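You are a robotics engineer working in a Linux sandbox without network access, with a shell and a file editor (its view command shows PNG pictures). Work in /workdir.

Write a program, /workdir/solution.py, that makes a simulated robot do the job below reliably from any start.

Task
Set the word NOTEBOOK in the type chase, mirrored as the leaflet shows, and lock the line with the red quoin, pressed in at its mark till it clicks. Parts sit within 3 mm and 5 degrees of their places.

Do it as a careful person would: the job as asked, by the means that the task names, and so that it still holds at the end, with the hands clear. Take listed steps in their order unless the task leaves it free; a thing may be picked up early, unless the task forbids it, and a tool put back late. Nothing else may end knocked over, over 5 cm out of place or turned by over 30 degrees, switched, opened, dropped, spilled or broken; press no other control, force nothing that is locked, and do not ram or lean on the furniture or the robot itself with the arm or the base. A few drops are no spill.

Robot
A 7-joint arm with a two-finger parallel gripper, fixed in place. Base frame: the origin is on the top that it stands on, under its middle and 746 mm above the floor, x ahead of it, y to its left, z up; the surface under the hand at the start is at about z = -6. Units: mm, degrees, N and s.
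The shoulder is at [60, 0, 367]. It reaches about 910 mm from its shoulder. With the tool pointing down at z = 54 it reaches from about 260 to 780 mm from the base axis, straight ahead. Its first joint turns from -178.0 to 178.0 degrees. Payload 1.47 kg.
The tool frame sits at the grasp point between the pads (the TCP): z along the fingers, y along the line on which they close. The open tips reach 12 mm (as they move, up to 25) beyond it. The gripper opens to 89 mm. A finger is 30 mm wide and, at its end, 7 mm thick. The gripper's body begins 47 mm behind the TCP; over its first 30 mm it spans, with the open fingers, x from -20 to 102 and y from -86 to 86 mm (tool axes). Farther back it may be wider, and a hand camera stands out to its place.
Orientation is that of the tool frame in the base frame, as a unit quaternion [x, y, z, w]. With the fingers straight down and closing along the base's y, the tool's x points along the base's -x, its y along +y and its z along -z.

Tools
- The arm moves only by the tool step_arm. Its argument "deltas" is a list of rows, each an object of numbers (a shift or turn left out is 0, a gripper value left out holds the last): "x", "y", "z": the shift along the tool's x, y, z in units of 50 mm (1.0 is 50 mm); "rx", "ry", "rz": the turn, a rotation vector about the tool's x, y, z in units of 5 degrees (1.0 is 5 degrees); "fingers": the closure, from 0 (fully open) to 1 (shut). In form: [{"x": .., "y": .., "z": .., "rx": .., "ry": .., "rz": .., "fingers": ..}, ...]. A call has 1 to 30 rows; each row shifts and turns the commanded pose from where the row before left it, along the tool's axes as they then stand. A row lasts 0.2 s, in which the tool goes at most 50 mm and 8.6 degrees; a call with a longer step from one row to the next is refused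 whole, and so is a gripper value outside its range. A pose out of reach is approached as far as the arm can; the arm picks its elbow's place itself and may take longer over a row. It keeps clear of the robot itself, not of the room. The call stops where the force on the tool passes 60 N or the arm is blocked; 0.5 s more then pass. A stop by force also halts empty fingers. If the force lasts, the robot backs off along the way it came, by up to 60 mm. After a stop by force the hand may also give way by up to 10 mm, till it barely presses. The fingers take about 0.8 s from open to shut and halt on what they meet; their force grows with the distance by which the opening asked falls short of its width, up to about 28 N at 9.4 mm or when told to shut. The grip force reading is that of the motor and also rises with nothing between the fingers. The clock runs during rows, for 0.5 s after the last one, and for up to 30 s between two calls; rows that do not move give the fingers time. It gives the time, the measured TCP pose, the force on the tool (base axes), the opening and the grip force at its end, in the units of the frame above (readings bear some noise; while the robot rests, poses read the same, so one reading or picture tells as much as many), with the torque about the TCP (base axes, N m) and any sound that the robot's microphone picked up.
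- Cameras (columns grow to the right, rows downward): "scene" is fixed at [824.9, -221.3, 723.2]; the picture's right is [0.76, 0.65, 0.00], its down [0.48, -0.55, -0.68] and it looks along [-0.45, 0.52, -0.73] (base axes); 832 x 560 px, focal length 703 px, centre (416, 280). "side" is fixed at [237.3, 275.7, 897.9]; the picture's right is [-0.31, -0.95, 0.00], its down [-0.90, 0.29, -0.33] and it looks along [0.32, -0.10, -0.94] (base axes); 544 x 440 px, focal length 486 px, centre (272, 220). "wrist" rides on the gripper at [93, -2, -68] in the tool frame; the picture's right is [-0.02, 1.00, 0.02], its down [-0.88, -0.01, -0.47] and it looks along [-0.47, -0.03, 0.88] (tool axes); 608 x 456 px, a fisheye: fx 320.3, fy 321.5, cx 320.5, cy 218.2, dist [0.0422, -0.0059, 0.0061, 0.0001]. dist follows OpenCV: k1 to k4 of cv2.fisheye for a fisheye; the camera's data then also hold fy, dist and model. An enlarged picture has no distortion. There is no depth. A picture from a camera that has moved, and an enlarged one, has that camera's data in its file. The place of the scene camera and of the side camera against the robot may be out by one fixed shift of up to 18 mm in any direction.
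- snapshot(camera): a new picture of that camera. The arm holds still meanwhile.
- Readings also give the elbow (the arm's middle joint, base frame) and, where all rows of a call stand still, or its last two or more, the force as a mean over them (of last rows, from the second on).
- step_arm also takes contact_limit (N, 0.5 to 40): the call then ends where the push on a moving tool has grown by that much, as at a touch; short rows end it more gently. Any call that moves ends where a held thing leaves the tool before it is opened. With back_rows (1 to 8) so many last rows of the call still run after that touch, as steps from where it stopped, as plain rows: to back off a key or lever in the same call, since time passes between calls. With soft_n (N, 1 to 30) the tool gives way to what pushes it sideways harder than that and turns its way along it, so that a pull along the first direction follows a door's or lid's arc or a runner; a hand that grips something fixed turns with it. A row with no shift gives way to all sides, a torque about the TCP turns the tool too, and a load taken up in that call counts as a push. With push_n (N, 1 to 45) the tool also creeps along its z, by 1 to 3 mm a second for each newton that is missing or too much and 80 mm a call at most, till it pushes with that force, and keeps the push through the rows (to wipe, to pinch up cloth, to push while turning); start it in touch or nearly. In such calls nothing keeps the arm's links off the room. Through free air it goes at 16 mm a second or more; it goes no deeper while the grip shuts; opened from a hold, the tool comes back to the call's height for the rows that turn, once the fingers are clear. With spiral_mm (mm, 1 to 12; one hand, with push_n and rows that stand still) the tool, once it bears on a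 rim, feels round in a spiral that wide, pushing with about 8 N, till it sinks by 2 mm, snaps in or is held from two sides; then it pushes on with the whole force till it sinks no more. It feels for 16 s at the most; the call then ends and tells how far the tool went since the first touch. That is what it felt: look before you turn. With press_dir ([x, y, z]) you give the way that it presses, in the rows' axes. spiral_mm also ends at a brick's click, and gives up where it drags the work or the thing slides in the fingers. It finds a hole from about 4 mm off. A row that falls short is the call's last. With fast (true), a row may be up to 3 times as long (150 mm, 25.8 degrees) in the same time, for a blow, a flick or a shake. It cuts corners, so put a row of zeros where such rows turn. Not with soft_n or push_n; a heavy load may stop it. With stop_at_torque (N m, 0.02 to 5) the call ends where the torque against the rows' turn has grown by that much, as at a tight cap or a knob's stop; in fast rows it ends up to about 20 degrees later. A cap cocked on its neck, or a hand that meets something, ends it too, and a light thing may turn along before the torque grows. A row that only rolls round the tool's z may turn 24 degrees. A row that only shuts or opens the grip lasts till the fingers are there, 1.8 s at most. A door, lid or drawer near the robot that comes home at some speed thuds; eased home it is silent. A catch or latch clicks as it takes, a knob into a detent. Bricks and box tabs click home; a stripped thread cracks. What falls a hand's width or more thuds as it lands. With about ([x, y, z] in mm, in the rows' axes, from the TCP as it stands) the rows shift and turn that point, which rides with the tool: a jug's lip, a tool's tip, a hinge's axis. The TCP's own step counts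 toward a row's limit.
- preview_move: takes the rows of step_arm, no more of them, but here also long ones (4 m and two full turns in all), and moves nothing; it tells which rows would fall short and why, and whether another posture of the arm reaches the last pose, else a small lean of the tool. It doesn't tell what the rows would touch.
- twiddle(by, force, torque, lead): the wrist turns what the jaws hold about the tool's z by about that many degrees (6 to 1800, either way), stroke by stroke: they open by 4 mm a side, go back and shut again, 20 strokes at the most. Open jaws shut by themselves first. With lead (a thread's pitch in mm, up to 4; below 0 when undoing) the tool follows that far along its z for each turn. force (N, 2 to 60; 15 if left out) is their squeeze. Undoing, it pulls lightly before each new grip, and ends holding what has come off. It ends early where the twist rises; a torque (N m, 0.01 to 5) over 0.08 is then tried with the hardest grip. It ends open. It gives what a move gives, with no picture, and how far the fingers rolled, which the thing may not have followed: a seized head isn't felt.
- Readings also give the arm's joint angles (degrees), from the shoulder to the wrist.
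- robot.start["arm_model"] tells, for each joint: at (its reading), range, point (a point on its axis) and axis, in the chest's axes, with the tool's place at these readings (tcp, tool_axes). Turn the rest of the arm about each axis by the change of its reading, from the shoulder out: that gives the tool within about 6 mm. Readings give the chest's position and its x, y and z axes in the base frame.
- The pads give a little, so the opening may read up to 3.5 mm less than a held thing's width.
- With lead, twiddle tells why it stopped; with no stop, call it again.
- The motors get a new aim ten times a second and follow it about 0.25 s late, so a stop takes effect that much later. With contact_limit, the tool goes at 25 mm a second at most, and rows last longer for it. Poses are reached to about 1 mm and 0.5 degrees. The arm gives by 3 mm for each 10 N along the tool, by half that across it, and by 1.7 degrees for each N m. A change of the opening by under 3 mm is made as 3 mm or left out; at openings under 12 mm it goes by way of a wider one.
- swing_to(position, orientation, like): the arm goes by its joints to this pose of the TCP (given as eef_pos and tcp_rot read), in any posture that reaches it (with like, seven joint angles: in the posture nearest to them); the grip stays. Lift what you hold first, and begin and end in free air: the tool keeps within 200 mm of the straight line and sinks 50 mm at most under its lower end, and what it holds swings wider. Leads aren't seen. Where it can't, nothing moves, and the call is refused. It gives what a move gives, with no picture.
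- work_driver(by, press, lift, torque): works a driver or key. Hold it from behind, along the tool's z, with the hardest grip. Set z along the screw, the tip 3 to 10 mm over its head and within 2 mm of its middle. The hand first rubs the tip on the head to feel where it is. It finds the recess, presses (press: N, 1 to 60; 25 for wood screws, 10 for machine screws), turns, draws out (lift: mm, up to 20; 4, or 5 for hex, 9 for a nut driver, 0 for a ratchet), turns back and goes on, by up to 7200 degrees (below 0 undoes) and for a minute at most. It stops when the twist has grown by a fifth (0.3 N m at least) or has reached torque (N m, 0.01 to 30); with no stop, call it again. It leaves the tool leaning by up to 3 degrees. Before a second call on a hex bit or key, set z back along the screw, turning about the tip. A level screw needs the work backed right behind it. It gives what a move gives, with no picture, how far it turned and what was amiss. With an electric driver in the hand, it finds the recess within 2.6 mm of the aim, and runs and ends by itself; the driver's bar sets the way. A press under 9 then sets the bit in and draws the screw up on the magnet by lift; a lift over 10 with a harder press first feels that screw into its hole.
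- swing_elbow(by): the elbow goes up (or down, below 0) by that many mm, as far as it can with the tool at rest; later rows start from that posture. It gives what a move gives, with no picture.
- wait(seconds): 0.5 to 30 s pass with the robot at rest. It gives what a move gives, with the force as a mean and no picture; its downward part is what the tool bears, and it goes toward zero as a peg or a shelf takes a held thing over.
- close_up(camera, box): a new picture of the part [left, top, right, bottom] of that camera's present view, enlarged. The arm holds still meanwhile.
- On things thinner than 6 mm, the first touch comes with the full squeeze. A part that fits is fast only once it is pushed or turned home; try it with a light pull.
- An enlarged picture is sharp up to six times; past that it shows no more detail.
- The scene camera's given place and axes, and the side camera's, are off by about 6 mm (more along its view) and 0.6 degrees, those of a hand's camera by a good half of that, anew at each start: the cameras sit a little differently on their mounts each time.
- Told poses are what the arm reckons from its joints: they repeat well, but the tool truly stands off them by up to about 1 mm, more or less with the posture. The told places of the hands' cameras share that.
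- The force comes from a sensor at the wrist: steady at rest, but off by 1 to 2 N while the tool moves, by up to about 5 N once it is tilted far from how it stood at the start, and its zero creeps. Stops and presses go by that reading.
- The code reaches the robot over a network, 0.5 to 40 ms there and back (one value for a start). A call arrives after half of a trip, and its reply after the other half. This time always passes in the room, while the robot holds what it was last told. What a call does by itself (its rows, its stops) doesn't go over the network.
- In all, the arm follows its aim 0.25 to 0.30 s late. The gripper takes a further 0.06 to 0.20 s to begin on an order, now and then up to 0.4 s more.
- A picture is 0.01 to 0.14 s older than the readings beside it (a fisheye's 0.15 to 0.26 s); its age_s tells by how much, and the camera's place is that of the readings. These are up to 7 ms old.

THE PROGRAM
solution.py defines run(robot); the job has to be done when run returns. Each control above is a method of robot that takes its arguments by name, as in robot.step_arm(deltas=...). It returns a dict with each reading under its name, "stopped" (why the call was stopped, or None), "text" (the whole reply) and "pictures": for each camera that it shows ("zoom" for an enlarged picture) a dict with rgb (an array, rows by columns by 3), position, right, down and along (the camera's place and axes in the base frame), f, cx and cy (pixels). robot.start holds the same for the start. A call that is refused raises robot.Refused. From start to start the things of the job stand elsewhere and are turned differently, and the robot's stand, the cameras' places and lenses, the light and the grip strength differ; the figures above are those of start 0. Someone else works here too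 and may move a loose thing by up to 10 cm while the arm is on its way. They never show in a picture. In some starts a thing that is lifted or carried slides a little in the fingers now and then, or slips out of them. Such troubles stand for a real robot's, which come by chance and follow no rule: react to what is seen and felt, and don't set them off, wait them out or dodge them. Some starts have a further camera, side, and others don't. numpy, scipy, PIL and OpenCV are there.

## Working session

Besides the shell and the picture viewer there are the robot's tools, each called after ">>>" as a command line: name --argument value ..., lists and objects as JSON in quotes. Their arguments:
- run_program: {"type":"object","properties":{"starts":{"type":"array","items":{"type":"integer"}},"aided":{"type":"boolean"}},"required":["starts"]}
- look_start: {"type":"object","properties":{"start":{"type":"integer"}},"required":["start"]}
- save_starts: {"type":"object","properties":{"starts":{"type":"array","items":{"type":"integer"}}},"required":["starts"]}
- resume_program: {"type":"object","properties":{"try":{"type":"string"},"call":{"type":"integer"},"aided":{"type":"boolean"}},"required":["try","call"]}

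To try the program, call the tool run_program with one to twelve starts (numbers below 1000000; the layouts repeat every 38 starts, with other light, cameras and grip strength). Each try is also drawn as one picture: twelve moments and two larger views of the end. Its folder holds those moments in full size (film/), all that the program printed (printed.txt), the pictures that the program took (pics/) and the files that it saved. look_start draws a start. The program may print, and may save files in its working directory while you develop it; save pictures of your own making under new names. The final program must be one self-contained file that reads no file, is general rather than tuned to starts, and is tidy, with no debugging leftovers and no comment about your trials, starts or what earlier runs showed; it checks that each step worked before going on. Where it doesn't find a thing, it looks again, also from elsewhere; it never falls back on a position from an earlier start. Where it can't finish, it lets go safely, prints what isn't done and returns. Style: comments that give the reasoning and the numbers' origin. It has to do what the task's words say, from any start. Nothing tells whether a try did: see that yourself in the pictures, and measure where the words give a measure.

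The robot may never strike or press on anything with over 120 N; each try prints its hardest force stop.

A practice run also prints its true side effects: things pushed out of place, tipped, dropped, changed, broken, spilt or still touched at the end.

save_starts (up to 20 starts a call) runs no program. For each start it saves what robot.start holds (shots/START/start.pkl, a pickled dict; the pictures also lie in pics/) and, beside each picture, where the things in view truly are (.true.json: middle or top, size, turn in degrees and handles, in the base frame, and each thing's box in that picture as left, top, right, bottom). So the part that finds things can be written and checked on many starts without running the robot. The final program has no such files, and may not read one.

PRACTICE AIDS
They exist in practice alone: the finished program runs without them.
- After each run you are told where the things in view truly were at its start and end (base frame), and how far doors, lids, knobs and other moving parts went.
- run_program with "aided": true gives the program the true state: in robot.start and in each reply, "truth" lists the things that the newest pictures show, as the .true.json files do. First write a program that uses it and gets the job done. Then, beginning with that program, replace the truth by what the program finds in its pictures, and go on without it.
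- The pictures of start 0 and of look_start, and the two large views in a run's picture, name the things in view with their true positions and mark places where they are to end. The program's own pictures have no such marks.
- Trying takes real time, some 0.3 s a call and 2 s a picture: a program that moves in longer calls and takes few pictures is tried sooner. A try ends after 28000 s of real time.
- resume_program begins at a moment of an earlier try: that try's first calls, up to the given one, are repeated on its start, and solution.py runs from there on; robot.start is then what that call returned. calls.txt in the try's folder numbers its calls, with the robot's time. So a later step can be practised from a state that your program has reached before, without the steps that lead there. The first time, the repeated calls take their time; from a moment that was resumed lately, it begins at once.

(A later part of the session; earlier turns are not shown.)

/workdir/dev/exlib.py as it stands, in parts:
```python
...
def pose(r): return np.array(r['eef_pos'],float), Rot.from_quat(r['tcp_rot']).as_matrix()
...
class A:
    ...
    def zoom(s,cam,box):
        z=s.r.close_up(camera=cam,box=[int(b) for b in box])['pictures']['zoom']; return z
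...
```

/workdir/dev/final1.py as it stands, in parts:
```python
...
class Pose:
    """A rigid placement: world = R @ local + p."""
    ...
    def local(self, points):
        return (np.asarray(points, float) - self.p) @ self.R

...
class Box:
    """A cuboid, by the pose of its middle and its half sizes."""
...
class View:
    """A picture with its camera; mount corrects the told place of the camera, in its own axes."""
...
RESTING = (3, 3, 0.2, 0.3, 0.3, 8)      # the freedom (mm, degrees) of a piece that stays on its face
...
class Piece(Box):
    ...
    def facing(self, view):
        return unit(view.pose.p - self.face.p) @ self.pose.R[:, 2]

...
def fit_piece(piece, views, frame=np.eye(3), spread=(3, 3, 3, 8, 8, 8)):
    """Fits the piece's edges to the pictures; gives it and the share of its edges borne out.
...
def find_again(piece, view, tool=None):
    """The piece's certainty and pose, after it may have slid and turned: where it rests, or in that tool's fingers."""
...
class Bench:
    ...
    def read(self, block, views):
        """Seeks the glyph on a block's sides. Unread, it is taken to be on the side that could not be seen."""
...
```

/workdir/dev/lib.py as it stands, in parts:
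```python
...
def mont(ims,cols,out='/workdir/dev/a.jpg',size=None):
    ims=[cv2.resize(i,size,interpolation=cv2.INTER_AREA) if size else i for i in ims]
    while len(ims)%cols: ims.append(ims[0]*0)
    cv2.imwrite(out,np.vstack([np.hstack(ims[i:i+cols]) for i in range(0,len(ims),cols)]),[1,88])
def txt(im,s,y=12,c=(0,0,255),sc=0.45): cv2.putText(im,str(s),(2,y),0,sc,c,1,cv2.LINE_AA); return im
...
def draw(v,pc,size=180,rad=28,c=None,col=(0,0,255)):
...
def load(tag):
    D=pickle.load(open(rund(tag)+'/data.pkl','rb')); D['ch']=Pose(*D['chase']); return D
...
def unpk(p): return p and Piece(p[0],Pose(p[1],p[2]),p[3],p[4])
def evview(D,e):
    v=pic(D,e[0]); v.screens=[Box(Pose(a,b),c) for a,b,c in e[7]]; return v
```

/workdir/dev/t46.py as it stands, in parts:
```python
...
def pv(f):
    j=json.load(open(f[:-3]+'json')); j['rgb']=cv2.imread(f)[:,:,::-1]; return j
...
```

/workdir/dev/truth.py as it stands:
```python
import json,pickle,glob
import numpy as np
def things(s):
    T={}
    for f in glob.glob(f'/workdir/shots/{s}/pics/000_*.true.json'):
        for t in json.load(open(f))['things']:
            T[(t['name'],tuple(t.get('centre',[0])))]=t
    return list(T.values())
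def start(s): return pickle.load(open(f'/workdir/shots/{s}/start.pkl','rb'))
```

>>> run_program --starts '[5008,5007,5011]' --aided true

```text
start 5008: the program ran to its end; ended at 951 s after 751 calls; force stops 0; side effects: none; picture: runs/033_start5008/film.png
truly, at the start (base frame, mm): letter n type middle [525.0, 181.0, 2.0], turned 76.0 degrees; letter o type middle [615.0, 258.0, 15.0], turned -116.0 degrees; letter t type middle [729.0, 118.0, 5.0], turned -47.0 degrees; letter e type middle [166.0, 215.0, 15.0], turned -7.0 degrees; letter b type middle [211.0, 323.0, 4.0], turned -167.0 degrees; letter o type middle [753.0, 206.0, 5.0], turned -67.0 degrees; letter o type middle [551.0, 58.0, 5.0], turned -11.0 degrees; letter k type middle [261.0, 84.0, 5.0], turned 23.0 degrees; locking quoin middle [431.0, 279.0, 2.0], turned 136.0 degrees; leaflet middle [333.0, 452.0, 126.0], turned -1.0 degrees; letter a type middle [146.0, 260.0, 15.0], turned -4.0 degrees; letter d type middle [242.0, 254.0, 15.0], turned -4.0 degrees; letter l type middle [238.0, 190.0, 16.0], turned -4.0 degrees
truly, at the end (base frame, mm): letter n type middle [470.0, 177.0, 26.0], turned -4.0 degrees; letter o type middle [392.0, 182.0, 26.0], turned 176.0 degrees; letter t type middle [437.0, 179.0, 26.0], turned -4.0 degrees; letter e type middle [423.0, 180.0, 26.0], turned -4.0 degrees; letter b type middle [408.0, 181.0, 26.0], turned -4.0 degrees; letter o type middle [374.0, 183.0, 26.0], turned 176.0 degrees; letter o type middle [453.0, 178.0, 26.0], turned -4.0 degrees; letter k type middle [356.0, 184.0, 26.0], turned -4.0 degrees; locking quoin middle [339.0, 186.0, 33.0], turned -4.0 degrees; letter l type middle [238.0, 190.0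, 16.0], turned -4.0 degrees; letter p type middle [622.0, 165.0, 16.0], turned 0.0 degrees; letter d type middle [242.0, 254.0, 15.0], turned -4.0 degrees; letter a type middle [146.0, 260.0, 15.0], turned -4.0 degrees; leaflet middle [333.0, 452.0, 126.0], turned -1.0 degrees
Looking again: N slipped out of the fingers.
Looking again: N slipped out of the fingers.
Looking again: B slipped out of the fingers.
Looking again: B slipped out of the fingers.
NOTEBOOK is set and the quoin has clicked home.

start 5007: the program ran to its end; ended at 604 s after 453 calls; force stops 0; side effects: none; picture: runs/033_start5007/film.png
truly, at the start (base frame, mm): letter n type middle [477.0, 301.0, 6.0], turned 32.0 degrees; letter o type middle [652.0, 290.0, 6.0], turned 162.0 degrees; letter t type middle [702.0, 97.0, 5.0], turned -5.0 degrees; letter e type middle [213.0, 202.0, 16.0], turned -4.0 degrees; letter b type middle [231.0, 349.0, 6.0], turned -74.0 degrees; letter o type middle [743.0, 199.0, 16.0], turned 73.0 degrees; letter o type middle [644.0, 107.0, 4.0], turned 163.0 degrees; letter k type middle [226.0, 116.0, 6.0], turned 170.0 degrees; locking quoin middle [406.0, 279.0, 3.0], turned -139.0 degrees; leaflet middle [433.0, 469.0, 123.0], turned -1.0 degrees; letter d type middle [313.0, 259.0, 16.0], turned -4.0 degrees; letter l type middle [309.0, 195.0, 16.0], turned -4.0 degrees; letter a type middle [218.0, 265.0, 15.0], turned -4.0 degrees; letter p type middle [690.0, 169.0, 15.0], turned -4.0 degrees
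truly, at the end (base frame, mm): letter n type middle [544.0, 181.0, 28.0], turned -4.0 degrees; letter o type middle [462.0, 186.0, 28.0], turned 176.0 degrees; letter t type middle [509.0, 183.0, 28.0], turned -4.0 degrees; letter e type middle [495.0, 184.0, 28.0], turned -4.0 degrees; letter b type middle [480.0, 185.0, 28.0], turned -4.0 degrees; letter o type middle [443.0, 187.0, 28.0], turned -4.0 degrees; letter o type middle [526.0, 182.0, 28.0], turned -4.0 degrees; letter k type middle [425.0, 189.0, 28.0], turned -4.0 degrees; locking quoin middle [407.0, 190.0, 35.0], turned -4.0 degrees; letter d type middle [313.0, 259.0, 16.0], turned -4.0 degrees; letter l type middle [309.0, 195.0, 16.0], turned -4.0 degrees; leaflet middle [433.0, 469.0, 123.0], turned -1.0 degrees; letter p type middle [690.0, 169.0, 15.0], turned -4.0 degrees; letter a type middle [218.0, 265.0, 15.0], turned -4.0 degrees
NOTEBOOK is set and the quoin has clicked home.

start 5011: the program ran to its end; ended at 1177 s after 944 calls; force stops 0; side effects: none; picture: runs/033_start5011/film.png
truly, at the start (base frame, mm): letter n type middle [447.0, 338.0, 2.0], turned -11.0 degrees; letter o type middle [597.0, 353.0, 0.0], turned -121.0 degrees; letter t type middle [770.0, 319.0, 2.0], turned -143.0 degrees; letter e type middle [200.0, 275.0, 12.0], turned -5.0 degrees; letter b type middle [199.0, 343.0, -1.0], turned -110.0 degrees; letter o type middle [645.0, 427.0, 2.0], turned 92.0 degrees; letter o type middle [530.0, 216.0, 13.0], turned -48.0 degrees; letter k type middle [227.0, 150.0, 1.0], turned 153.0 degrees; locking quoin middle [372.0, 311.0, -1.0], turned -161.0 degrees; letter l type middle [252.0, 214.0, 12.0], turned -2.0 degrees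; letter d type middle [250.0, 278.0, 11.0], turned 3.0 degrees; letter a type middle [155.0, 273.0, 13.0], turned 3.0 degrees; letter p type middle [635.0, 230.0, 12.0], turned 3.0 degrees; leaflet middle [346.0, 490.0, 117.0], turned -1.0 degrees
truly, at the end (base frame, mm): letter n type middle [490.0, 226.0, 25.0], turned 3.0 degrees; letter o type middle [406.0, 222.0, 25.0], turned -177.0 degrees; letter t type middle [454.0, 225.0, 25.0], turned 3.0 degrees; letter e type middle [439.0, 224.0, 25.0], turned 3.0 degrees; letter b type middle [424.0, 223.0, 25.0], turned 3.0 degrees; letter o type middle [387.0, 221.0, 25.0], turned 3.0 degrees; letter o type middle [471.0, 225.0, 25.0], turned -177.0 degrees; letter k type middle [368.0, 220.0, 25.0], turned 3.0 degrees; locking quoin middle [350.0, 220.0, 31.0], turned -177.0 degrees; letter d type middle [250.0, 278.0, 11.0], turned 3.0 degrees; letter l type middle [252.0, 214.0, 12.0], turned -2.0 degrees; leaflet middle [346.0, 490.0, 117.0], turned -1.0 degrees; letter p type middle [635.0, 230.0, 12.0], turned 3.0 degrees; letter a type middle [155.0, 273.0, 13.0], turned 3.0 degrees
Looking again: B slipped out of the fingers.
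Looking again: B slipped out of the fingers.
Looking again: B slipped out of the fingers.
Looking again: B slipped out of the fingers.
Looking again: B slipped out of the fingers.
Looking again: B slipped out of the fingers.
Looking again: O slipped out of the fingers.
NOTEBOOK is set and the quoin has clicked home.
```

```bash
cd /workdir && grep -n "= again\|> pick\|= plan" runs/033_start5008/log.txt | head -12 | cut -c1-220; grep -n "= fit.* N at\|< inspect N" runs/033_start5008/log.txt | head -5 | cut -c1-220; cat dev/t46.py; ls runs/032_start5008/pics | wc -l; ls runs/032_start5008/pics | head -5;  ls runs/032_start5008/pics | tail -4; grep -n "" runs/032_start5008/calls.txt | cut -c1-110 | sed -n '135,165p'
```

```text
216:> pick N at [120.4   7.  -23.4] yaw 107.9 tilt 90
217:= plan 31 cost 4.92 table piece in tool [-11.   -0.   25.4] area [80.1] open 25.3 lean 35 skew 0 cpu 0.9
222:= again 165 0.91 N at [120.5   7.1 -23.6] yaw 171.5 tilt 90 d [ 0.1  0.1 -0.2] TRUE n err [-0.9  0.2 -0.1] tilt 90
232:= again 174 1.0 N at [  18.2 -151.    41. ] yaw 3.9 tilt 28 d [-0.4  0.1 -0.7] TRUE n err [-1.4  0.4  0.3] tilt 28
241:= again 181 0.9 N at [  28.3 -150.8  -20.8] yaw 3.7 tilt 1 d [10.2  0.6  0.2] TRUE n err [0.1 0.1 0.6] tilt 0
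242:> pick N at [  28.3 -150.8  -20.8] yaw 3.7 tilt 1
243:= plan 147 cost 0.76 direct piece in tool [ 0.   0.  27.6] area [107.8] open 31.3 lean 1 skew 0 cpu 1.7
248:= again 186 0.99 N at [  27.9 -150.7  -20.9] yaw 3.7 tilt 1 d [-0.4  0.1 -0.1] TRUE n err [-0.3  0.2  0.5] tilt 0
302:> pick N at [-11.3 -81.6 -21.1] yaw 168.2 tilt 0
303:= plan 151 cost 0.75 direct piece in tool [ 0.   0.  27.6] area [107.8] open 31.3 lean 0 skew 0 cpu 2.1
308:= again 236 0.98 N at [-11.5 -81.4 -21.1] yaw 168.0 tilt 0 d [-0.2  0.2 -0. ] TRUE n err [-0.3  0.8  0.3] tilt 0
370:> pick N at [  7.3 -70.1 -23.3] yaw -99.1 tilt 90
98:= fit 1 6 0.77 N at [120.4   7.  -23.4] yaw -70.4 tilt 90 TRUE n err [-1.   0.   0.1] tilt 90
99:= fit 12 6 0.78 N at [120.4   7.  -23.4] yaw 110.9 tilt 90 TRUE n err [-1.   0.   0.1] tilt 90
100:< inspect N at [120.4   7.  -23.4] yaw 107.9 tilt 90
299:= fit 1 2 0.96 N at [-11.3 -81.6 -21.1] yaw 168.2 tilt 0 TRUE n err [-0.1  0.6  0.3] tilt 0
300:< inspect N at [-11.3 -81.6 -21.1] yaw 168.2 tilt 0
from lib import *
def pv(f):
    j=json.load(open(f[:-3]+'json')); j['rgb']=cv2.imread(f)[:,:,::-1]; return j
if __name__=='__main__':
  ims=[]
  for f in sorted(glob.glob('/workdir/runs/027_start3010/pics/*zoom.png'))[:5]:
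    j=pv(f)
    if not ims: print({k:v for k,v in j.items() if k!='rgb'})
    v=View(j); under=np.r_[v.pose.p[:2],0]
    s,r=spot_chase(v,under,160); print(round(s,2),r.p,r.yaw,end=' ')
    im=bgr(v.rgb)
    for pose in (r,r@Pose(R=turn('z',180))):
        v=View(j); sn=snap_chase(v,pose); o=fit_chase([v],pose); print('|',sn[0].p.round(),round(sn[1],2),round(o[1],3),round(o[3],2),end=' ')
        if pose is r:
            for P,_,_ in chase_outlines():
                for x in v.project(o[0](P*o[1])).round().astype(int): im[x[1],x[0]]=(255,0,0)
    print(); c=v.project(r.p).astype(int); ims.append(cv2.resize(im[max(c[1]-130,0):c[1]+130,max(c[0]-130,0):c[0]+130],(520,520),interpolation=cv2.INTER_NEAREST))
  mont(ims[:2],2)
402
000_scene.json
000_scene.png
000_side.json
000_side.png
000_wrist.json
671_zoom.json
671_zoom.png
676_zoom.json
676_zoom.png
135:135 203.5 s wait
136:136 203.5 s close_up
137:137 207.2 s swing_to
138:138 208.2 s wait
139:139 208.2 s close_up
140:140 210.1 s swing_to
141:141 211.1 s wait
142:142 211.1 s close_up
143:143 214.3 s swing_to
144:144 215.3 s wait
145:145 215.3 s close_up
146:146 216.6 s swing_to
147:147 217.7 s wait
148:148 217.7 s close_up
149:149 220.4 s swing_to
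150:150 221.4 s wait
151:151 221.5 s close_up
152:152 223.0 s swing_to
153:153 224.0 s wait
154:154 224.1 s close_up
155:155 227.8 s swing_to
156:156 229.5 s swing_to
157:157 229.5 s preview_move
158:158 230.5 s step_arm
159:159 231.5 s wait
160:160 231.5 s close_up
161:161 234.6 s swing_to
162:162 236.0 s swing_to
163:163 237.0 s wait
164:164 237.0 s close_up
165:165 239.2 s swing_to
```

```bash
cd /workdir/dev && cat > t50.py <<'E'
from lib import *
from t46 import pv
D=load('033_start5008')
e=D['ev'][0]; pc=unpk(e[1]); 
ims=[]
v=evview(D,e); r=find_again(pc,v); print('aided',r[0], r[1].facing(v), r[1].pose.R.round(2)); ims.append(draw(v,r[1],300,30))
calls=[l.split() for l in open('/workdir/runs/032_start5008/calls.txt')]
idx=[int(c[0])+3 for c in calls if c[3]=='preview_move' and int(c[0])>150]
print(idx)
for n in idx:
    f=f'/workdir/runs/032_start5008/pics/{n}_zoom.png'
    if not os.path.exists(f): print('no',f); continue
    v=View(pv(f),D['mount']); v.screens=[Box(Pose(a,b),c) for a,b,c in e[7]]
    r=find_again(pc,v); s=fit_piece(pc,[v],spread=RESTING)[1]
    print(n,round(r[0],2),round(s,2),round(r[1].facing(v),2),r[1].pose.p-pc.pose.p)
    if len(ims)<4: ims.append(draw(v,r[1],300,30))
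mont(ims,4)
E
python t50.py; sed -n '80,100p' /workdir/runs/033_start5008/log.txt | cut -c1-200
```

```text
aided 0.9347826086956522 -0.23404481803842375 [[-0.    0.35 -0.94]
 [ 0.    0.94  0.35]
 [ 1.    0.   -0.  ]]
[160, 217, 271, 321, 377, 427, 477, 528, 578, 628]
160 0.0 0.0 -0.32 [0. 0. 0.]
no /workdir/runs/032_start5008/pics/217_zoom.png
271 0.35 0.33 0.35 [-0.05  0.07 -0.01]
321 0.49 0.47 0.32 [ 0.11 -0.24 -0.01]
no /workdir/runs/032_start5008/pics/377_zoom.png
no /workdir/runs/032_start5008/pics/427_zoom.png
no /workdir/runs/032_start5008/pics/477_zoom.png
528 0.58 0.56 -0.34 [0.75 0.18 0.  ]
no /workdir/runs/032_start5008/pics/578_zoom.png
628 0.49 0.49 -0.49 [ 0.49  0.24 -0.02]
  #71 pic
= fit 0 2 0.0 None 
  #72 swing t119 [ 98.6 -87.2  97.1] F[ 0.2 -0.1 -0.3] o20.1 g0.1    [   6.   14.    2.  147.  -21.    3. -114.]
  #73 wait t120 [ 98.7 -87.5  97.1] F[ 0.3 -0.2 -0.4] o20.1 g0.1    
  #74 pic
= fit 0 3 0.0 None 
= fit 0 3 0.0 None 
  #75 swing t124 [194.8  41.   61.9] F[-0.4 -0.1 -0.2] o20.1 g0.1    [ 25.  48.   0.  87. -15.  57. -71.]
  #76 wait t125 [195.4  40.7  62.4] F[-0.4 -0.1  0.1] o20.1 g0.1    
  #77 pic
= fit 0 4 0.0 None 
  #78 swing t127 [157.8 -72.1  57.5] F[-0.1 -0.1  0.1] o20.1 g0.1    [  8.  38.   0. 105.  11.  51. -21.]
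  #79 wait t128 [157.8 -71.7  57.4] F[-0.3  0.1 -0.1] o20.1 g0.1    
  #80 pic
= fit 0 5 0.0 None 
  #81 swing t130 [ 61.7 -26.9  70.4] F[ 0.  -0.5 -0.3] o20.1 g0.1    [ 25.  19.  -2. 138. -49.  23. -60.]
  #82 wait t131 [ 61.9 -26.9  70.7] F[ 0.2 -0.4 -0.1] o20.1 g0.1    
  #83 pic
= fit 1 6 0.77 N at [120.4   7.  -23.4] yaw -70.4 tilt 90 TRUE n err [-1.   0.   0.1] tilt 90
= fit 12 6 0.78 N at [120.4   7.  -23.4] yaw 110.9 tilt 90 TRUE n err [-1.   0.   0.1] tilt 90
< inspect N at [120.4   7.  -23.4] yaw 107.9 tilt 90
```

```bash
cd /workdir/dev && cat > t50.py <<'E'
from lib import *
from t46 import pv
D=load('033_start5008')
e=D['ev'][0]; pc=unpk(e[1]); 
ims=[]
v=evview(D,e); r=find_again(pc,v); print('aided',r[0], r[1].facing(v)); ims.append(txt(draw(v,r[1],260,30),'aided'))
calls=[l.split() for l in open('/workdir/runs/032_start5008/calls.txt')]
idx=[]
for i,c in enumerate(calls):
    if c[3]=='preview_move' and int(c[0])>150:
        n=next(int(d[0]) for d in calls[i:] if d[3]=='close_up')
        if n not in idx: idx.append(n)
for n in idx:
    f=f'/workdir/runs/032_start5008/pics/{n}_zoom.png'
    v=View(pv(f),D['mount']); v.screens=[Box(Pose(a,b),c) for a,b,c in e[7][-3:]]
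    r=find_again(pc,v); s=fit_piece(pc,[v],spread=RESTING)[1]
    print(n,round(r[0],2),round(s,2),round(r[1].facing(v),2),r[1].pose.p-pc.pose.p, D['ch'].local(v.pose.p))
    ims.append(txt(draw(v,r[1],260,30),n))
mont(ims[:10],5)
print(len(e[7]))
E
python t50.py
```

```text
aided 0.9347826086956522 -0.23404481803842375
160 0.0 0.0 -0.32 [0. 0. 0.] [224.02 127.61 150.68]Traceback (most recent call last):
  File "/workdir/dev/t50.py", line 15, in <module>
    v=View(pv(f),D['mount']); v.screens=[Box(Pose(a,b),c) for a,b,c in e[7][-3:]]
           ~~^^^
  File "/workdir/dev/t46.py", line 3, in pv
    j=json.load(open(f[:-3]+'json')); j['rgb']=cv2.imread(f)[:,:,::-1]; return j
                ~~~~^^^^^^^^^^^^^^^
FileNotFoundError: [Errno 2] No such file or directory: '/workdir/runs/032_start5008/pics/217_zoom.json'
```

View /workdir/dev/a.jpg

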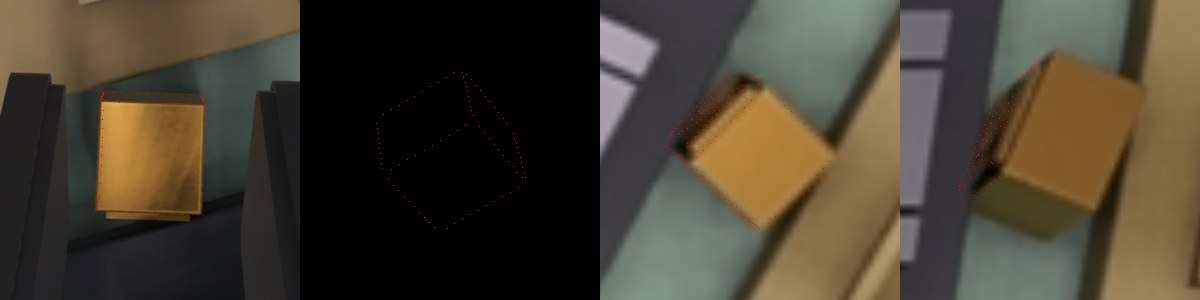

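```bash
cd /workdir/runs/032_start5008 && awk '{printf "%s:%s ", $1, substr($4,1,2)}' calls.txt | cut -c1-2000; echo; ls pics | grep png | sed 's/_zoom.png//' | tr '\n' ' '
```

```text
1:st 2:sw 3:wa 4:cl 5:st 6:sw 7:wa 8:cl 9:sw 10:wa 11:cl 12:sw 13:wa 14:cl 15:sw 16:wa 17:cl 18:sw 19:wa 20:cl 21:sw 22:st 23:st 24:wa 25:st 26:wa 27:sw 28:wa 29:cl 30:sw 31:wa 32:cl 33:sw 34:wa 35:cl 36:sw 37:wa 38:cl 39:sw 40:wa 41:cl 42:sw 43:wa 44:cl 45:sw 46:wa 47:cl 48:sw 49:wa 50:cl 51:sw 52:wa 53:cl 54:sw 55:wa 56:cl 57:sw 58:wa 59:cl 60:sw 61:wa 62:cl 63:sw 64:wa 65:cl 66:sw 67:wa 68:cl 69:sw 70:wa 71:cl 72:sw 73:wa 74:cl 75:sw 76:wa 77:cl 78:sw 79:wa 80:cl 81:sw 82:wa 83:cl 84:sw 85:wa 86:cl 87:sw 88:wa 89:cl 90:sw 91:wa 92:cl 93:sw 94:wa 95:cl 96:sw 97:wa 98:cl 99:sw 100:wa 101:cl 102:sw 103:wa 104:cl 105:sw 106:wa 107:cl 108:sw 109:wa 110:cl 111:sw 112:wa 113:cl 114:sw 115:wa 116:cl 117:sw 118:wa 119:cl 120:sw 121:sw 122:wa 123:cl 124:sw 125:sw 126:wa 127:cl 128:sw 129:wa 130:cl 131:sw 132:wa 133:cl 134:sw 135:wa 136:cl 137:sw 138:wa 139:cl 140:sw 141:wa 142:cl 143:sw 144:wa 145:cl 146:sw 147:wa 148:cl 149:sw 150:wa 151:cl 152:sw 153:wa 154:cl 155:sw 156:sw 157:pr 158:st 159:wa 160:cl 161:sw 162:sw 163:wa 164:cl 165:sw 166:wa 167:cl 168:sw 169:wa 170:cl 171:sw 172:wa 173:cl 174:sw 175:wa 176:cl 177:sw 178:wa 179:cl 180:sw 181:wa 182:cl 183:sw 184:wa 185:cl 186:sw 187:wa 188:cl 189:sw 190:wa 191:cl 192:sw 193:wa 194:cl 195:sw 196:wa 197:cl 198:sw 199:wa 200:cl 201:sw 202:wa 203:cl 204:sw 205:wa 206:cl 207:sw 208:wa 209:cl 210:sw 211:wa 212:cl 213:sw 214:pr 215:st 216:wa 217:cl 218:sw 219:wa 220:cl 221:sw 222:wa 223:cl 224:sw 225:wa 226:cl 227:sw 228:wa 229:cl 230:sw 231:wa 232:cl 233:sw 234:sw 235:wa 236:cl 237:sw 238:wa 239:cl 240:sw 241:wa 242:cl 243:sw 244:wa 245:cl 246:sw 247:wa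 248:cl 249:sw 250:wa 251:cl 252:sw 253:wa 254:cl 255:sw 256:wa 257:cl 258:sw 259:wa 260:cl 261:sw 262:wa 263:cl 264:sw 265:wa 266:cl 267:sw 268:pr 269:st 270:wa 271:cl 272:sw 273:wa 274:cl 275:sw 276:wa 277:cl 278:sw 279:wa 280:cl 281:sw 282:wa 283:cl 284:sw 285:wa 286:cl 287:sw 288:wa 289:cl 290:sw 291:wa 292:cl 293:sw 294:wa 295:cl 296:sw 297:wa 298:cl 299:sw 300:wa 301:cl 3

000_scene.png 000_side.png 000_wrist.png 005 011 015 018 022 026 037 041 044 048 051 055 058 062 065 069 072 076 079 083 086 090 093 097 100 104 107 111 114 118 121 125 128 131 135 138 141 146 150 154 157 160 164 167 170 173 177 180 186 191 194 197 200 204 207 210 213 216 220 223 226 229 233 236 239 242 248 251 254 257 260 264 268 271 274 277 280 284 287 290 293 296 300 305 308 311 314 318 321 324 327 330 333 337 340 343 346 349 352 358 361 364 367 370 373 376 380 383 386 389 392 395 398 402 405 408 411 416 419 423 426 429 432 435 438 441 444 447 451 454 457 460 463 468 472 475 478 481 484 487 490 493 496 499 503 506 509 512 515 520 524 528 531 534 537 540 543 546 549 552 555 559 562 565 568 573 576 579 582 586 589 592 595 598 601 604 607 610 613 616 620 625 628 631 634 637 640 643 646 649 652 655 659 662 665 668 671 676 
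```

```bash
cd /workdir/dev && python - <<'E'
s=open('t50.py').read()
s=s.replace("for n in idx:\n    f=f'/workdir/runs/032_start5008/pics/{n}_zoom.png'","F=dict(zip([int(c[0]) for c in calls if c[3]=='close_up'],sorted(glob.glob('/workdir/runs/032_start5008/pics/*zoom.png'))))\nfor n in idx:\n    f=F[n]")
open('t50.py','w').write(s)
E
python t50.py
```

```text
aided 0.9347826086956522 -0.23404481803842375
160 0.6 0.82 0.8 [-0.11  0.13  0.18] [ 5.02 41.62 56.6 ]
217 0.61 0.83 0.8 [-0.07  0.1   0.2 ] [ 4.73 41.07 56.5 ]
271 0.6 0.82 0.8 [-0.12  0.06  0.15] [ 5.39 42.24 56.31]
321 0.61 0.82 0.8 [-0.31  0.14  0.14] [ 4.71 41.79 56.82]
377 0.62 0.83 0.8 [ 0.07 -0.07  0.24] [ 5.04 40.79 56.8 ]
427 0.6 0.82 0.81 [0.08 0.21 0.19] [ 4.97 42.3  56.71]
477 0.61 0.83 0.81 [ 0.02 -0.12  0.17] [ 4.73 41.29 56.2 ]
528 0.62 0.83 0.8 [0.13 0.22 0.21] [ 4.76 40.58 56.59]
578 0.63 0.86 0.8 [-0.12 -0.21  0.2 ] [ 5.04 40.88 57.23]
628 0.6 0.82 0.81 [0.13 0.06 0.21] [ 5.13 41.42 56.19]
5
```

View /workdir/dev/a.jpg

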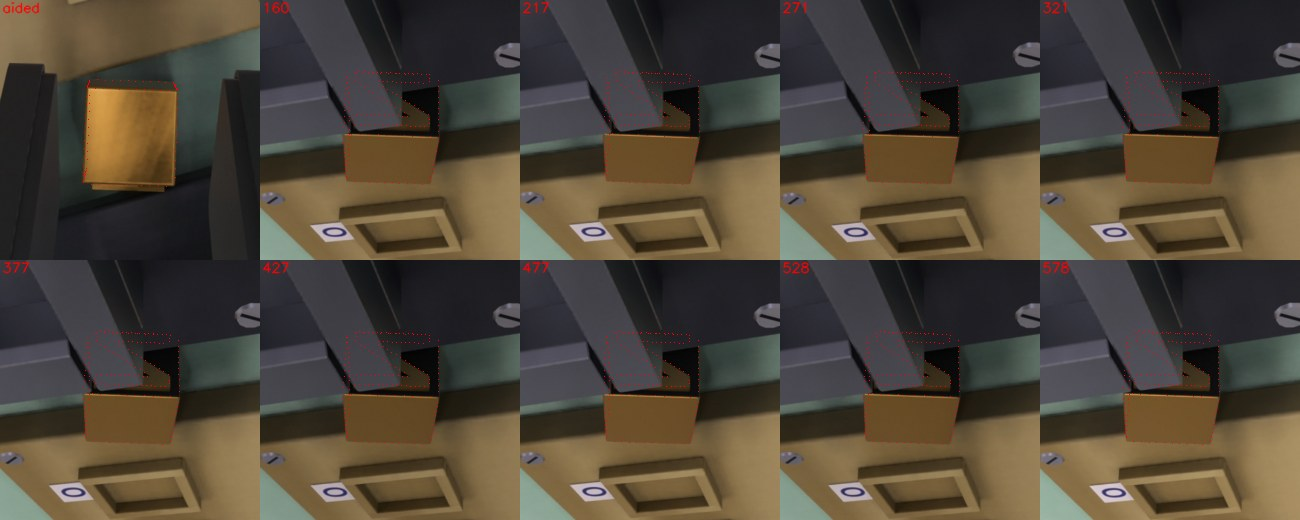

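```bash
cd /workdir && grep -n "> pick\|= plan\|TROUBLE in [pi]\|= load" runs/033_start5011/log.txt | cut -c1-150 | sed -n '1,200p' | awk '/pick B/{f=1} f' | head -50
```

```text
358:> pick B at [-215.9  129.2  -24.9] yaw -64.9 tilt 90
359:= plan 61 cost 3.82 table piece in tool [-3.   0.  26.2] area [126.2] open 32.6 lean 25 skew 0 cpu 1.4
376:= load [-2.9  0.  27.2] shift [0.1 0.  1.1] turn 0.7
379:! TROUBLE in put_down Trouble('B slipped out of the fingers')
444:> pick B at [  -7.8 -144.7  -25. ] yaw 169.7 tilt 90
445:= plan 80 cost 3.07 table piece in tool [-6.   0.  26.1] area [113.6] open 32.6 lean 40 skew 0 cpu 1.2
463:= load [-6.   0.  26.6] shift [-0.   0.   0.5] turn 3.4
472:> pick B at [  11.7 -133.9  -22.2] yaw -62.4 tilt 0
473:= plan 98 cost 0.96 direct piece in tool [ 9.   0.  27.6] area [96.2] open 32.6 lean 0 skew 0 cpu 2.1
484:! TROUBLE in pick Trouble('B slipped out of the fingers')
556:> pick B at [ -40.4 -113.9  -24.9] yaw -118.5 tilt 90
557:= plan 76 cost 2.86 table piece in tool [-3.   0.  24.6] area [158.4] open 32.6 lean 15 skew 0 cpu 1.4
567:! TROUBLE in pick Trouble('B slipped out of the fingers')
632:> pick B at [ -42.2 -111.4  -24.8] yaw 28.3 tilt 90
633:= plan 82 cost 2.77 table piece in tool [-2.   0.  25.4] area [143.7] open 32.6 lean 20 skew 0 cpu 1.5
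643:! TROUBLE in pick Trouble('B slipped out of the fingers')
707:> pick B at [ -22.  -122.8  -24.7] yaw 6.3 tilt 90
708:= plan 81 cost 2.76 table piece in tool [-2.  -0.  25.4] area [143.7] open 32.6 lean 20 skew 0 cpu 1.3
718:! TROUBLE in pick Trouble('B slipped out of the fingers')
783:> pick B at [ -17.8 -122.7  -25. ] yaw 46.7 tilt 90
784:= plan 80 cost 2.79 table piece in tool [-2.  -0.  25.4] area [143.7] open 32.6 lean 20 skew 0 cpu 1.3
800:= load [-2.3 -0.  25. ] shift [-0.3  0.  -0.4] turn 0.3
809:> pick B at [   5.8 -140.2  -22.2] yaw 147.5 tilt 0
810:= plan 97 cost 1.08 direct piece in tool [ 9.  -0.  26.9] area [105.8] open 32.6 lean 0 skew 0 cpu 1.9
823:! TROUBLE in insert Trouble('B slipped out of the fingers')
881:> pick B at [  12.6 -104.5  -22. ] yaw 116.4 tilt 0
882:= plan 96 cost 0.96 direct piece in tool [ 9.   0.  26.9] area [105.8] open 32.6 lean 0 skew 0 cpu 2.4
897:= load [ 8.9  0.  27.4] shift [-0.1  0.   0.5] turn 0.2
908:> pick O at [183.  121.2 -23.7] yaw -14.7 tilt 90
909:= plan 51 cost 3.04 table piece in tool [-4.  -0.  26.1] area [151.9] open 32.6 lean 25 skew 0 cpu 1.3
922:! TROUBLE in put_down Trouble('O slipped out of the fingers')
991:> pick O at [ -36.1 -275.5  -23.6] yaw -42.8 tilt 90
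992:= plan 88 cost 2.5 table piece in tool [ 1.   0.  26.1] area [150.4] open 32.6 lean 30 skew 0 cpu 0.8
1011:= load [ 2.9  0.  28.6] shift [1.9 0.  2.5] turn 0.0
1016:= load [ 2.7  0.  28.8] shift [-0.1  0.   0.2] turn 0.0
1025:> pick O at [  33.  -132.4  -22.3] yaw 59.1 tilt 0
1026:= plan 121 cost 0.88 direct piece in tool [ 8.   0.  27.6] area [112.2] open 32.6 lean 0 skew 0 cpu 2.3
1042:= load [ 7.8  0.  28.1] shift [-0.2  0.   0.4] turn 0.1
1053:> pick O at [233.7 193.3 -22.2] yaw 89.2 tilt 0
1054:= plan 44 cost 0.85 direct piece in tool [ 9.   0.  27.6] area [104.9] open 32.6 lean 0 skew 0 cpu 2.2
1069:= load [ 8.8  0.  27.7] shift [-0.2  0.   0.1] turn 0.1
1080:> pick K at [-195.4  -63.6  -22.1] yaw 151.1 tilt 90
1081:= plan 53 cost 3.22 table piece in tool [-1.  -0.  26.2] area [186.7] open 29.1 lean 10 skew 0 cpu 1.6
1099:= load [-1.  -0.  29.8] shift [0.  0.  3.6] turn 0.8
1104:= load [-0.9 -0.  30. ] shift [0.1 0.  0.3] turn 0.0
1113:> pick K at [  -1.3 -136.2  -22.3] yaw 57.0 tilt 0
1114:= plan 99 cost 1.03 direct piece in tool [ 9.   0.  27.6] area [102.] open 32.6 lean 0 skew 0 cpu 2.1
1130:= load [ 9.   0.  27.6] shift [-0.  0. -0.] turn 0.1
1153:> pick quoin at [-43.4  90.3 -25. ] yaw 0.9 tilt 90
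1154:= plan 72 cost 1.75 direct piece in tool [-5.   0.  32.1] area [107.4] open 32.2 lean 60 skew 0 cpu 2.5
```

```bash
cd /workdir && cat src/20_view.py | head -80; cat src/70_grasp.py; cat dev/t34.py
```

```text
# ------------------------------------------------------------------ pictures

class View:
    """A picture with its camera; mount corrects the told place of the camera, in its own axes."""

    def __init__(self, picture, mount=np.zeros(6)):
        self.rgb = np.asarray(picture['rgb'], np.float32)
        axes = np.column_stack([picture[k] for k in ('right', 'down', 'along')])
        self.told = Pose(picture['position'], Rotation.from_matrix(axes).as_matrix())
        self.pose = self.told.nudged(mount)
        self.f = np.array([picture['f'], picture.get('fy', picture['f'])])
        self.centre = np.array([picture['cx'], picture['cy']]) - 0.5
        self.dist = picture['dist'] if picture.get('model') == 'fisheye' else None
        self.size = np.array(self.rgb.shape[1::-1])
        self.screens = []       # Boxes known to be in the picture, which hide what is behind them

    def grain(self):
        """The typical step of colour that find_edges meets on a plain surface."""
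        return np.median(norm(np.diff(evened(cv2.blur(self.rgb, (2, 7))[::7, ::3]), axis=1)))

    def project(self, points, camera=None):
        c = (camera or self.pose).local(points)
        if self.dist is None:
            return c[..., :2] / np.maximum(c[..., 2:], 1.0) * self.f + self.centre
        t = np.arctan2(norm(c[..., :2]), c[..., 2])
        t = t * (1 + sum(k * t ** (2 * i + 2) for i, k in enumerate(self.dist)))
        return unit(c[..., :2]) * t[..., None] * self.f + self.centre

    def rays(self, pixels):
        """Directions of sight, for pictures without distortion."""
        xy = (np.asarray(pixels, float) - self.centre) / self.f
        return unit(np.concatenate([xy, np.ones_like(xy[..., :1])], -1)) @ self.pose.R.T

    def at_height(self, pixels, z):
        d = self.rays(pixels)
        return self.pose.p + d * (z - self.pose.p[2]) / np.minimum(d[..., 2:], -1e-3)

    def holds(self, pixels, margin=0):
        return ((pixels >= margin) & (pixels <= self.size - 1 - margin)).all(-1)

    def hidden(self, points):
        covered = [box.hides(self.pose.p, points, 0.3) for box in self.screens]
        return np.any([~self.holds(self.project(points)), *covered], 0)

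    def px_per_mm(self, point):
        return self.f[0] / max(self.pose.local(point)[2], 1.0)

    def flat(self, plane, half_x, half_y, step):
        """The picture laid on a pose's xy plane (columns along x, rows along y), and where it reaches."""
        x, y = np.meshgrid(ticks(half_x, step), ticks(half_y, step))
        pixels = self.project(plane(np.dstack([x, y, 0 * x])))
        blur = 0.35 * step * self.f[0] / norm(plane.p - self.pose.p)
        low = np.clip(pixels.min((0, 1)) - 10, 0, self.size - 2).astype(int)
        high = np.clip(pixels.max((0, 1)) + 10, low + 2, self.size).astype(int)
        part = self.rgb[low[1]:high[1], low[0]:high[0]]
        return sample(cv2.GaussianBlur(part, (0, 0), max(blur, 0.2)), pixels - low), self.holds(pixels)


def ticks(half, step):
    n = int(round(half / step))
    return np.arange(-n, n + 1) * step


def sample(image, pixels):
    """Bilinear look-up at a rows x columns x 2 array of pixel places."""
    return cv2.remap(image, pixels.astype(np.float32), None, cv2.INTER_LINEAR, borderMode=cv2.BORDER_REPLICATE)


# Colour cues are ratios or logarithms, so that the light's strength drops out; the added
# constants keep the grain of dark pixels from counting.
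def lightness(rgb):
    return np.log(rgb.mean(-1) + 15)


def redness(rgb):
    return (rgb[..., 0] - rgb[..., 1]) / (rgb[..., 0] + rgb[..., 1] + 20)


def warmth(rgb):
# ------------------------------------------------------------------ grasps

HOVER = 50.0            # from this far above a piece the camera sees it, and swings clear all pieces
RELEASE = 5.0           # the least change of the opening that surely frees a piece
ROOMY = 11.0            # the same where there is room to spare
SQUEEZE = 4.0           # asked under its width: a firm grip, without driving on behind a piece that slips
LEANS = ticks(62.5, 2.5)        # of the hand about its closing line; beyond these its body meets the table


def risk(gap):
    """Cost of passing something at that gap; the hand arrives within about 0.6 mm of its aim."""
    return np.where(gap > 0.6, 1.5 * np.exp(-np.maximum(gap, 0) / 0.8), np.inf)


def strain(R):
    """Cost of leaning the hand, which brings its body and camera near the table."""
    return 1.5 * (1 + R[:, 2, 2]) ** 2


class Holds:
    """A stack of ways to hold a piece: tool poses in its frame, the width gripped and the area under a pad."""

    def __init__(self, piece, p, R):
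        self.piece, self.p, self.R = piece, p, R
        across = abs(R[:, :, 1]).argmax(1)
        self.width = 2 * piece.bulk.half[across]
        self.area = np.zeros(len(p))
        grid = np.array(list(itertools.product(np.linspace(-1, 1, 41)[1::2], repeat=2)))
        for axis, first in itertools.product(range(3), range(0, len(p), 200)):      # in batches, to save memory
            face = np.insert(grid, axis, 0, axis=1) * piece.half
            these = first + np.flatnonzero(across[first:first + 200] == axis)
            x, z = (R[these, :, k] @ face.T - (p[these] * R[these, :, k]).sum(1, keepdims=True) for k in (0, 2))
            # The rubber ends a millimetre or two short of the finger's outline.
            cover = np.clip(np.minimum(14 - abs(x), TIP - 1.5 - z) + 0.5, 0, 1)
            self.area[these] = cover.mean(1) * 4 * piece.half.prod() / piece.half[axis]

    @classmethod
    def all_for(cls, piece):
        """Across any two faces, at any lean that keeps the hand above it, deep or shallow, centred or not."""
        sides = [*turn('z', [0, 90, 180, 270]), *turn('x', [90, 270])]
        R = np.concatenate([side @ turn('y', np.arange(0, 360, 5)) for side in sides])
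        R = R[(piece.pose.R @ R)[:, 2, 2] < -0.25]
        depths = np.arange(-9, piece.half[2] - 4, 0.75)
        places = np.array([(x, 0, TIP + z) for x in ticks(13, 1) for z in depths])
        middle = abs(R[:, None, :, 1]) * piece.pose.local(piece.bulk.pose.p)
        holds = cls(piece, (middle - places @ R.transpose(0, 2, 1)).reshape(-1, 3), np.repeat(R, len(places), 0))
        return holds[holds.area > 50]

    def __getitem__(self, which):
        part = copy.copy(self)
        part.p, part.R, part.width, part.area = self.p[which], self.R[which], self.width[which], self.area[which]
        return part

    def tools(self, pose):
        return pose(self.p), pose.R @ self.R

    def gaps(self, arm, pose, obstacles, spare):
        """The hand's gap to the obstacles with the piece at pose, while the fingers open by spare."""
        p, R = self.tools(pose)
        obstacles = [box for box in obstacles if box.distance(pose.p) < 260]
        gap = np.zeros(len(p))
        for width in set(self.width):
            these = self.width == width
            gap[these] = arm.hand_gap(p[these], R[these], obstacles, (width - 2, width + spare))
        return gap

    def rests(self, arm):
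        """Cost and TCP height for putting the piece down, for each hold and each of the LEANS.

        The wide pads cannot turn a narrow letter by a full quarter without meeting the table. So
        it may be let go on its edge, well short of its tipping point, and settle onto its foot.
        """
        R, probe = turn('y', 180 + LEANS), Box(Pose(-1050 * UP), [1000] * 3)
        hand = 50 - arm.hand_gap(np.zeros((len(R), 3)), R, [probe], (15, 33))
        up = R[:, 2] @ self.R.transpose(0, 2, 1)
        load = abs(up) @ self.piece.half + (up * self.p[:, None]).sum(-1)
        bearing = abs(up) / self.piece.footing          # it will rest on the face where this is greatest
        tipping = np.divide(*np.moveaxis(np.sort(bearing)[..., 1:], -1, 0))
        turns_left = np.where(bearing.argmax(-1) == 2, 1 - np.sign(up[..., 2]), 1)
        fall = np.maximum(hand + 1 - load, 0)
        return 3 * turns_left + 2 * tipping ** 2 + 4 * tipping ** 6 + 0.7 * fall + strain(R), load + fall


@dataclasses.dataclass
class Grasp:
    square: Pose            # the piece's pose if it were square to the pads, as it mostly is
    hold: Pose              # the tool in that frame
    opening: float
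    goal: Pose              # its place in the chase, or None if it has to be put down on the way
    cost: float


def onward_costs(bench, holds, goals, obstacles):
    """For each hold, the cost of bringing the piece to each of the goals, and (last row) by way of the table."""
    arm, weak = bench.arm, 60 / np.minimum(holds.area, 220) + 1.5 * (50 / holds.area) ** 4
    costs = []
    for goal in goals:
        # In the channel the fingers have room only over the rails.
        able = (abs(holds.R[:, 1, 1]) > 0.9) & (holds.R[:, 2, 2] < -0.5)
        costs.append(np.where(able, weak + 1 + holds.R[:, 2, 2], np.inf))
        costs[-1][able] += risk(holds[able].gaps(arm, goal, obstacles, RELEASE) + 0.3)
    # Putting it down adds a move, and the last move still has to follow.
    return np.array(costs + [weak + holds.rests(arm)[0].min(1) + 1.6])


def skews(piece):
    """Square to the piece first. Held askew, by two edges, it can at least be brought into the open."""
    level = [unit(np.cross(axis, UP)) for axis in piece.pose.R.T if abs(axis[2]) < 0.8]
    return [angle * UP for angle in (0, 12, -12, 24, -24)] + [
        angle * UP + tilt * axis for angle in (0, 18, -18) for axis in level for tilt in (22, -22)]


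def plan_grasps(bench, piece, goals, skew):
    """Workable grasps, best first, with the hand turned from square to the piece by skew (a rotation vector)."""
    arm, obstacles = bench.arm, bench.obstacles(but=piece)
    pose = Pose(piece.pose.p, spin(skew) @ piece.pose.R)
    holds = Holds.all_for(piece.at(pose))
    diagonal = 2 * piece.half.max() * np.sin(np.radians(norm(skew)))
    tight = risk(holds.gaps(arm, pose, obstacles, diagonal + RELEASE) - 0.3) + 0.2
    holds, tight = holds[np.isfinite(tight)], tight[np.isfinite(tight)]
    if not len(tight):
        return []
    roomy = risk(holds.gaps(arm, pose, obstacles, diagonal + ROOMY) - 0.3)
    opening = holds.width + diagonal + np.where(roomy < tight, ROOMY, RELEASE)
    off_centre = abs((holds.p * holds.R[:, :, 0]).sum(1)) / 300
    taking = np.minimum(tight, roomy) + off_centre + strain(pose.R @ holds.R)
    costs = taking + onward_costs(bench, holds, goals, obstacles)
    lean = np.unique(holds.R.round(3).reshape(-1, 9), axis=0, return_inverse=True)[1].ravel()
    grasps = []
    for goal, cost in zip([*goals, None], costs):
        order = np.argsort(cost)[:np.isfinite(cost).sum()]
        best = order[np.unique(lean[order], return_index=True)[1]]      # the best hold at each lean
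        if len(best):
            total = cost[best] + 0.1 * arm.postures(*holds[best].tools(pose), obstacles)[1]
            total += 0.1 * arm.postures(*holds[best].tools(goal), obstacles)[1] if goal else 0.1
            grasps += [Grasp(pose, Pose(holds.p[i], holds.R[i]), opening[i], goal, each)
                       for i, each in zip(best, total) if np.isfinite(each)]
    return sorted(grasps, key=lambda grasp: grasp.cost)


def plan_rests(bench, held):
    """Tool poses that put a piece held so (in the tool's frame) on the table before the chase, best first."""
    arm, obstacles = bench.arm, bench.obstacles()
    spots = bench.ground(np.array([(x, y, 0) for x in range(-160, 301, 20) for y in (-150, -180, -210)]))
    room = np.minimum(np.min([box.distance(spots + 15 * UP) for box in STAND + bench.strangers + bench.pieces], 0), 110)
    merit = room + bench.chase.local(spots)[:, 1] / 5       # away from the table's front edge
    # The farther the fingers are to point outward, the farther from the base the spot has to be.
    spots = spots[[np.argmax(merit - abs(norm(spots[:, :2]) - radius) / 2) for radius in (450, 530, 610)]]
    hold = held.pose.inverse()
    (cost,), (height,) = Holds(held, hold.p[None], hold.R[None]).rests(arm)
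    bands = np.digitize(LEANS, (-44, -24, 24, 44))
    leans = [np.where(bands == band, cost, np.inf).argmin() for band in set(bands)]
    lean, yaw, spot = np.transpose(list(itertools.product(leans, range(0, 360, 30), range(len(spots)))))
    p, R = spots[spot] + np.outer(height[lean], UP), turn('z', yaw) @ turn('y', 180 + LEANS[lean])
    crosswise = abs(R[:, :, 2] @ bench.chase.R[:, 1])       # along the bench there is more room for a tumbling piece
    total = cost[lean] + 0.1 * spot + 0.3 * (crosswise + arm.postures(p, R, obstacles)[1])
    total[arm.hand_gap(p, R, obstacles, (arm.opening, arm.opening + 12)) < 0.5] = np.inf
    return [Pose(p[i], R[i]) for i in np.argsort(total)[:np.isfinite(total).sum()]]


from lib import *
S=[];W=[]
for d in sorted(glob.glob(f'/workdir/runs/{sys.argv[1]}*/data.pkl')):
    tag=d.split('/')[-2]; D=load(tag)
    L=[l for l in open(d[:-8]+'log.txt') if l.startswith('= again')]
    last=None
    for e,l in zip(D['ev'],L):
        p=unpk(e[2]); m=re.search(r'TRUE (\w+) err \[(.*?)\]',l)
        if not p or not m: continue
        err=norm(np.array(m[2].split(),float)); right=err<6 and (p.kind is None or p.kind.lower()==m[1])
        v=evview(D,e); s,q=best_fit([p],[v],frame=e[4],spread=RESTING if e[5]==8 else (0.17,3,1,.3,.3,3))
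        (S if right else W).append(s)
        if (right and s<0.76) or not right: print(tag[-9:],e[0],p.kind,m[1],round(err),'old',round(e[3],2),'new',round(s,2))
print(len(S),np.percentile(S,[0,1,5,25,50]))
```

```bash
cd /workdir && for r in 477,484 561,567 637,643 712,718 788,796 817,823; do sed -n "${r}p" runs/033_start5011/log.txt | grep -v "pic\|again" | cut -c1-210; echo; done
```

```text
  #370 wait t489 [   7.3 -126.1   55.6] F[-0.1  0.4 -0.6] o31.9 g0.1    
  #372 step_ t490 [   7.2 -126.1   43.5] F[ 0.1  0.1 -1. ] o31.9 g0.1    
  #373 step_ t492 [   7.8 -125.9    5.6] F[-0.1  0.1 -0.2] o31.9 g0.0 {'contact_limit': 6}   
  #374 step_ t494 [   7.7 -125.9    5.5] F[-0.2  0.1 -0.1] o21.5 g16.8    
  #375 step_ t496 [   7.4 -126.2   67.3] F[-0.2  0.2 -0.3] o17.1 g0.1  stopped in row 6: the held thing left the tool; the commanded pose is now the measured one  

  #436 step_ t565 [ -48.3 -109.3   35.7] F[ 0.3  0.8 -0.5] o31.9 g0.0    
  #437 step_ t567 [ -47.8 -110.1   -1.5] F[ 0.2  1.1 -0.5] o31.9 g0.1 {'contact_limit': 6}   
  #438 step_ t568 [ -47.8 -110.    -1.5] F[ 0.1  1.  -0.2] o21.5 g18.6    
  #439 step_ t570 [ -48.  -110.3   49.4] F[ 0.5  0.9 -0.8] o15.9 g0.1  stopped in row 5: the held thing left the tool; the commanded pose is now the measured one  

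  #495 step_ t634 [ -45.4 -100.9   35.1] F[ 0.1 -0.3 -0.9] o31.9 g0.0    
  #496 step_ t636 [ -44.5 -101.1   -2.3] F[ 0.4  0.1 -0.5] o31.9 g0.0 {'contact_limit': 6}   
  #497 step_ t637 [ -44.5 -101.1   -2.3] F[ 0.2  0.1 -0.6] o21.5 g18.7    
  #498 step_ t639 [ -45.1 -101.3   59.8] F[ 0.6  0.3 -1. ] o17.7 g0.1  stopped in row 6: the held thing left the tool; the commanded pose is now the measured one  

  #553 step_ t703 [ -25.7 -112.8   35.7] F[ 0.6  0.2 -0.9] o32.8 g0.0    
  #554 step_ t705 [ -26.3 -113.4   -1.8] F[ 0.1  0.2 -0.4] o32.8 g0.0 {'contact_limit': 6}   
  #555 step_ t706 [ -26.3 -113.4   -1.8] F[-0.1  0.3 -0.4] o21.5 g18.3    
  #556 step_ t708 [ -27.2 -113.4   59.4] F[-0.2  0.2 -0.9] o17.1 g0.0  stopped in row 6: the held thing left the tool; the commanded pose is now the measured one  

  #612 step_ t772 [ -22.8 -113.3   35.5] F[ 0.2  0.3 -0.7] o32.5 g0.1    
  #613 step_ t774 [ -22.6 -113.2   -2.1] F[ 0.2  0.7 -1. ] o32.5 g0.0 {'contact_limit': 6}   
  #614 step_ t776 [ -22.7 -113.2   -2.1] F[ 0.   0.7 -0.9] o21.5 g18.7    
  #615 step_ t778 [ -22.1 -114.    59.6] F[ 0.3  0.5 -1.6] o21.5 g18.5    
> put_down
  #616 swing t781 [  -0.4 -131.5   85.7] F[ 0.8 -1.2 -1. ] o21.5 g18.7    [  20.   27.   -1.  119.   -9.   64. -102.]
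  #617 swing t783 [  20.7 -149.9   54.1] F[ 1.8 -2.  -1.1] o21.5 g18.6    [  -7.   52.    5.   93.   20.   89. -163.]

  #634 step_ t800 [  13.9 -145.2   42.2] F[ 0.   0.1 -0.2] o32.8 g0.0    
  #635 step_ t802 [  13.4 -144.5    4.4] F[ 0.   0.3 -0.9] o32.8 g0.1 {'contact_limit': 6}   
  #636 step_ t803 [  13.3 -144.5    4. ] F[ 0.1  0.3 -0.1] o21.5 g18.1    
  #637 step_ t805 [  13.3 -144.7   66.4] F[-0.2  0.6 -1.1] o21.5 g18.7    
> insert [ 3.9  0.  -0.3]
  #638 swing t807 [  15.4 -114.4   67.5] F[ 0.4 -0.4 -0.7] o17.1 g0.0  the held thing left the tool; the commanded pose is now the measured one  [  16.   16.    0.  144.   -0.   20. -104.]
! TROUBLE in insert Trouble('B slipped out of the fingers')
```

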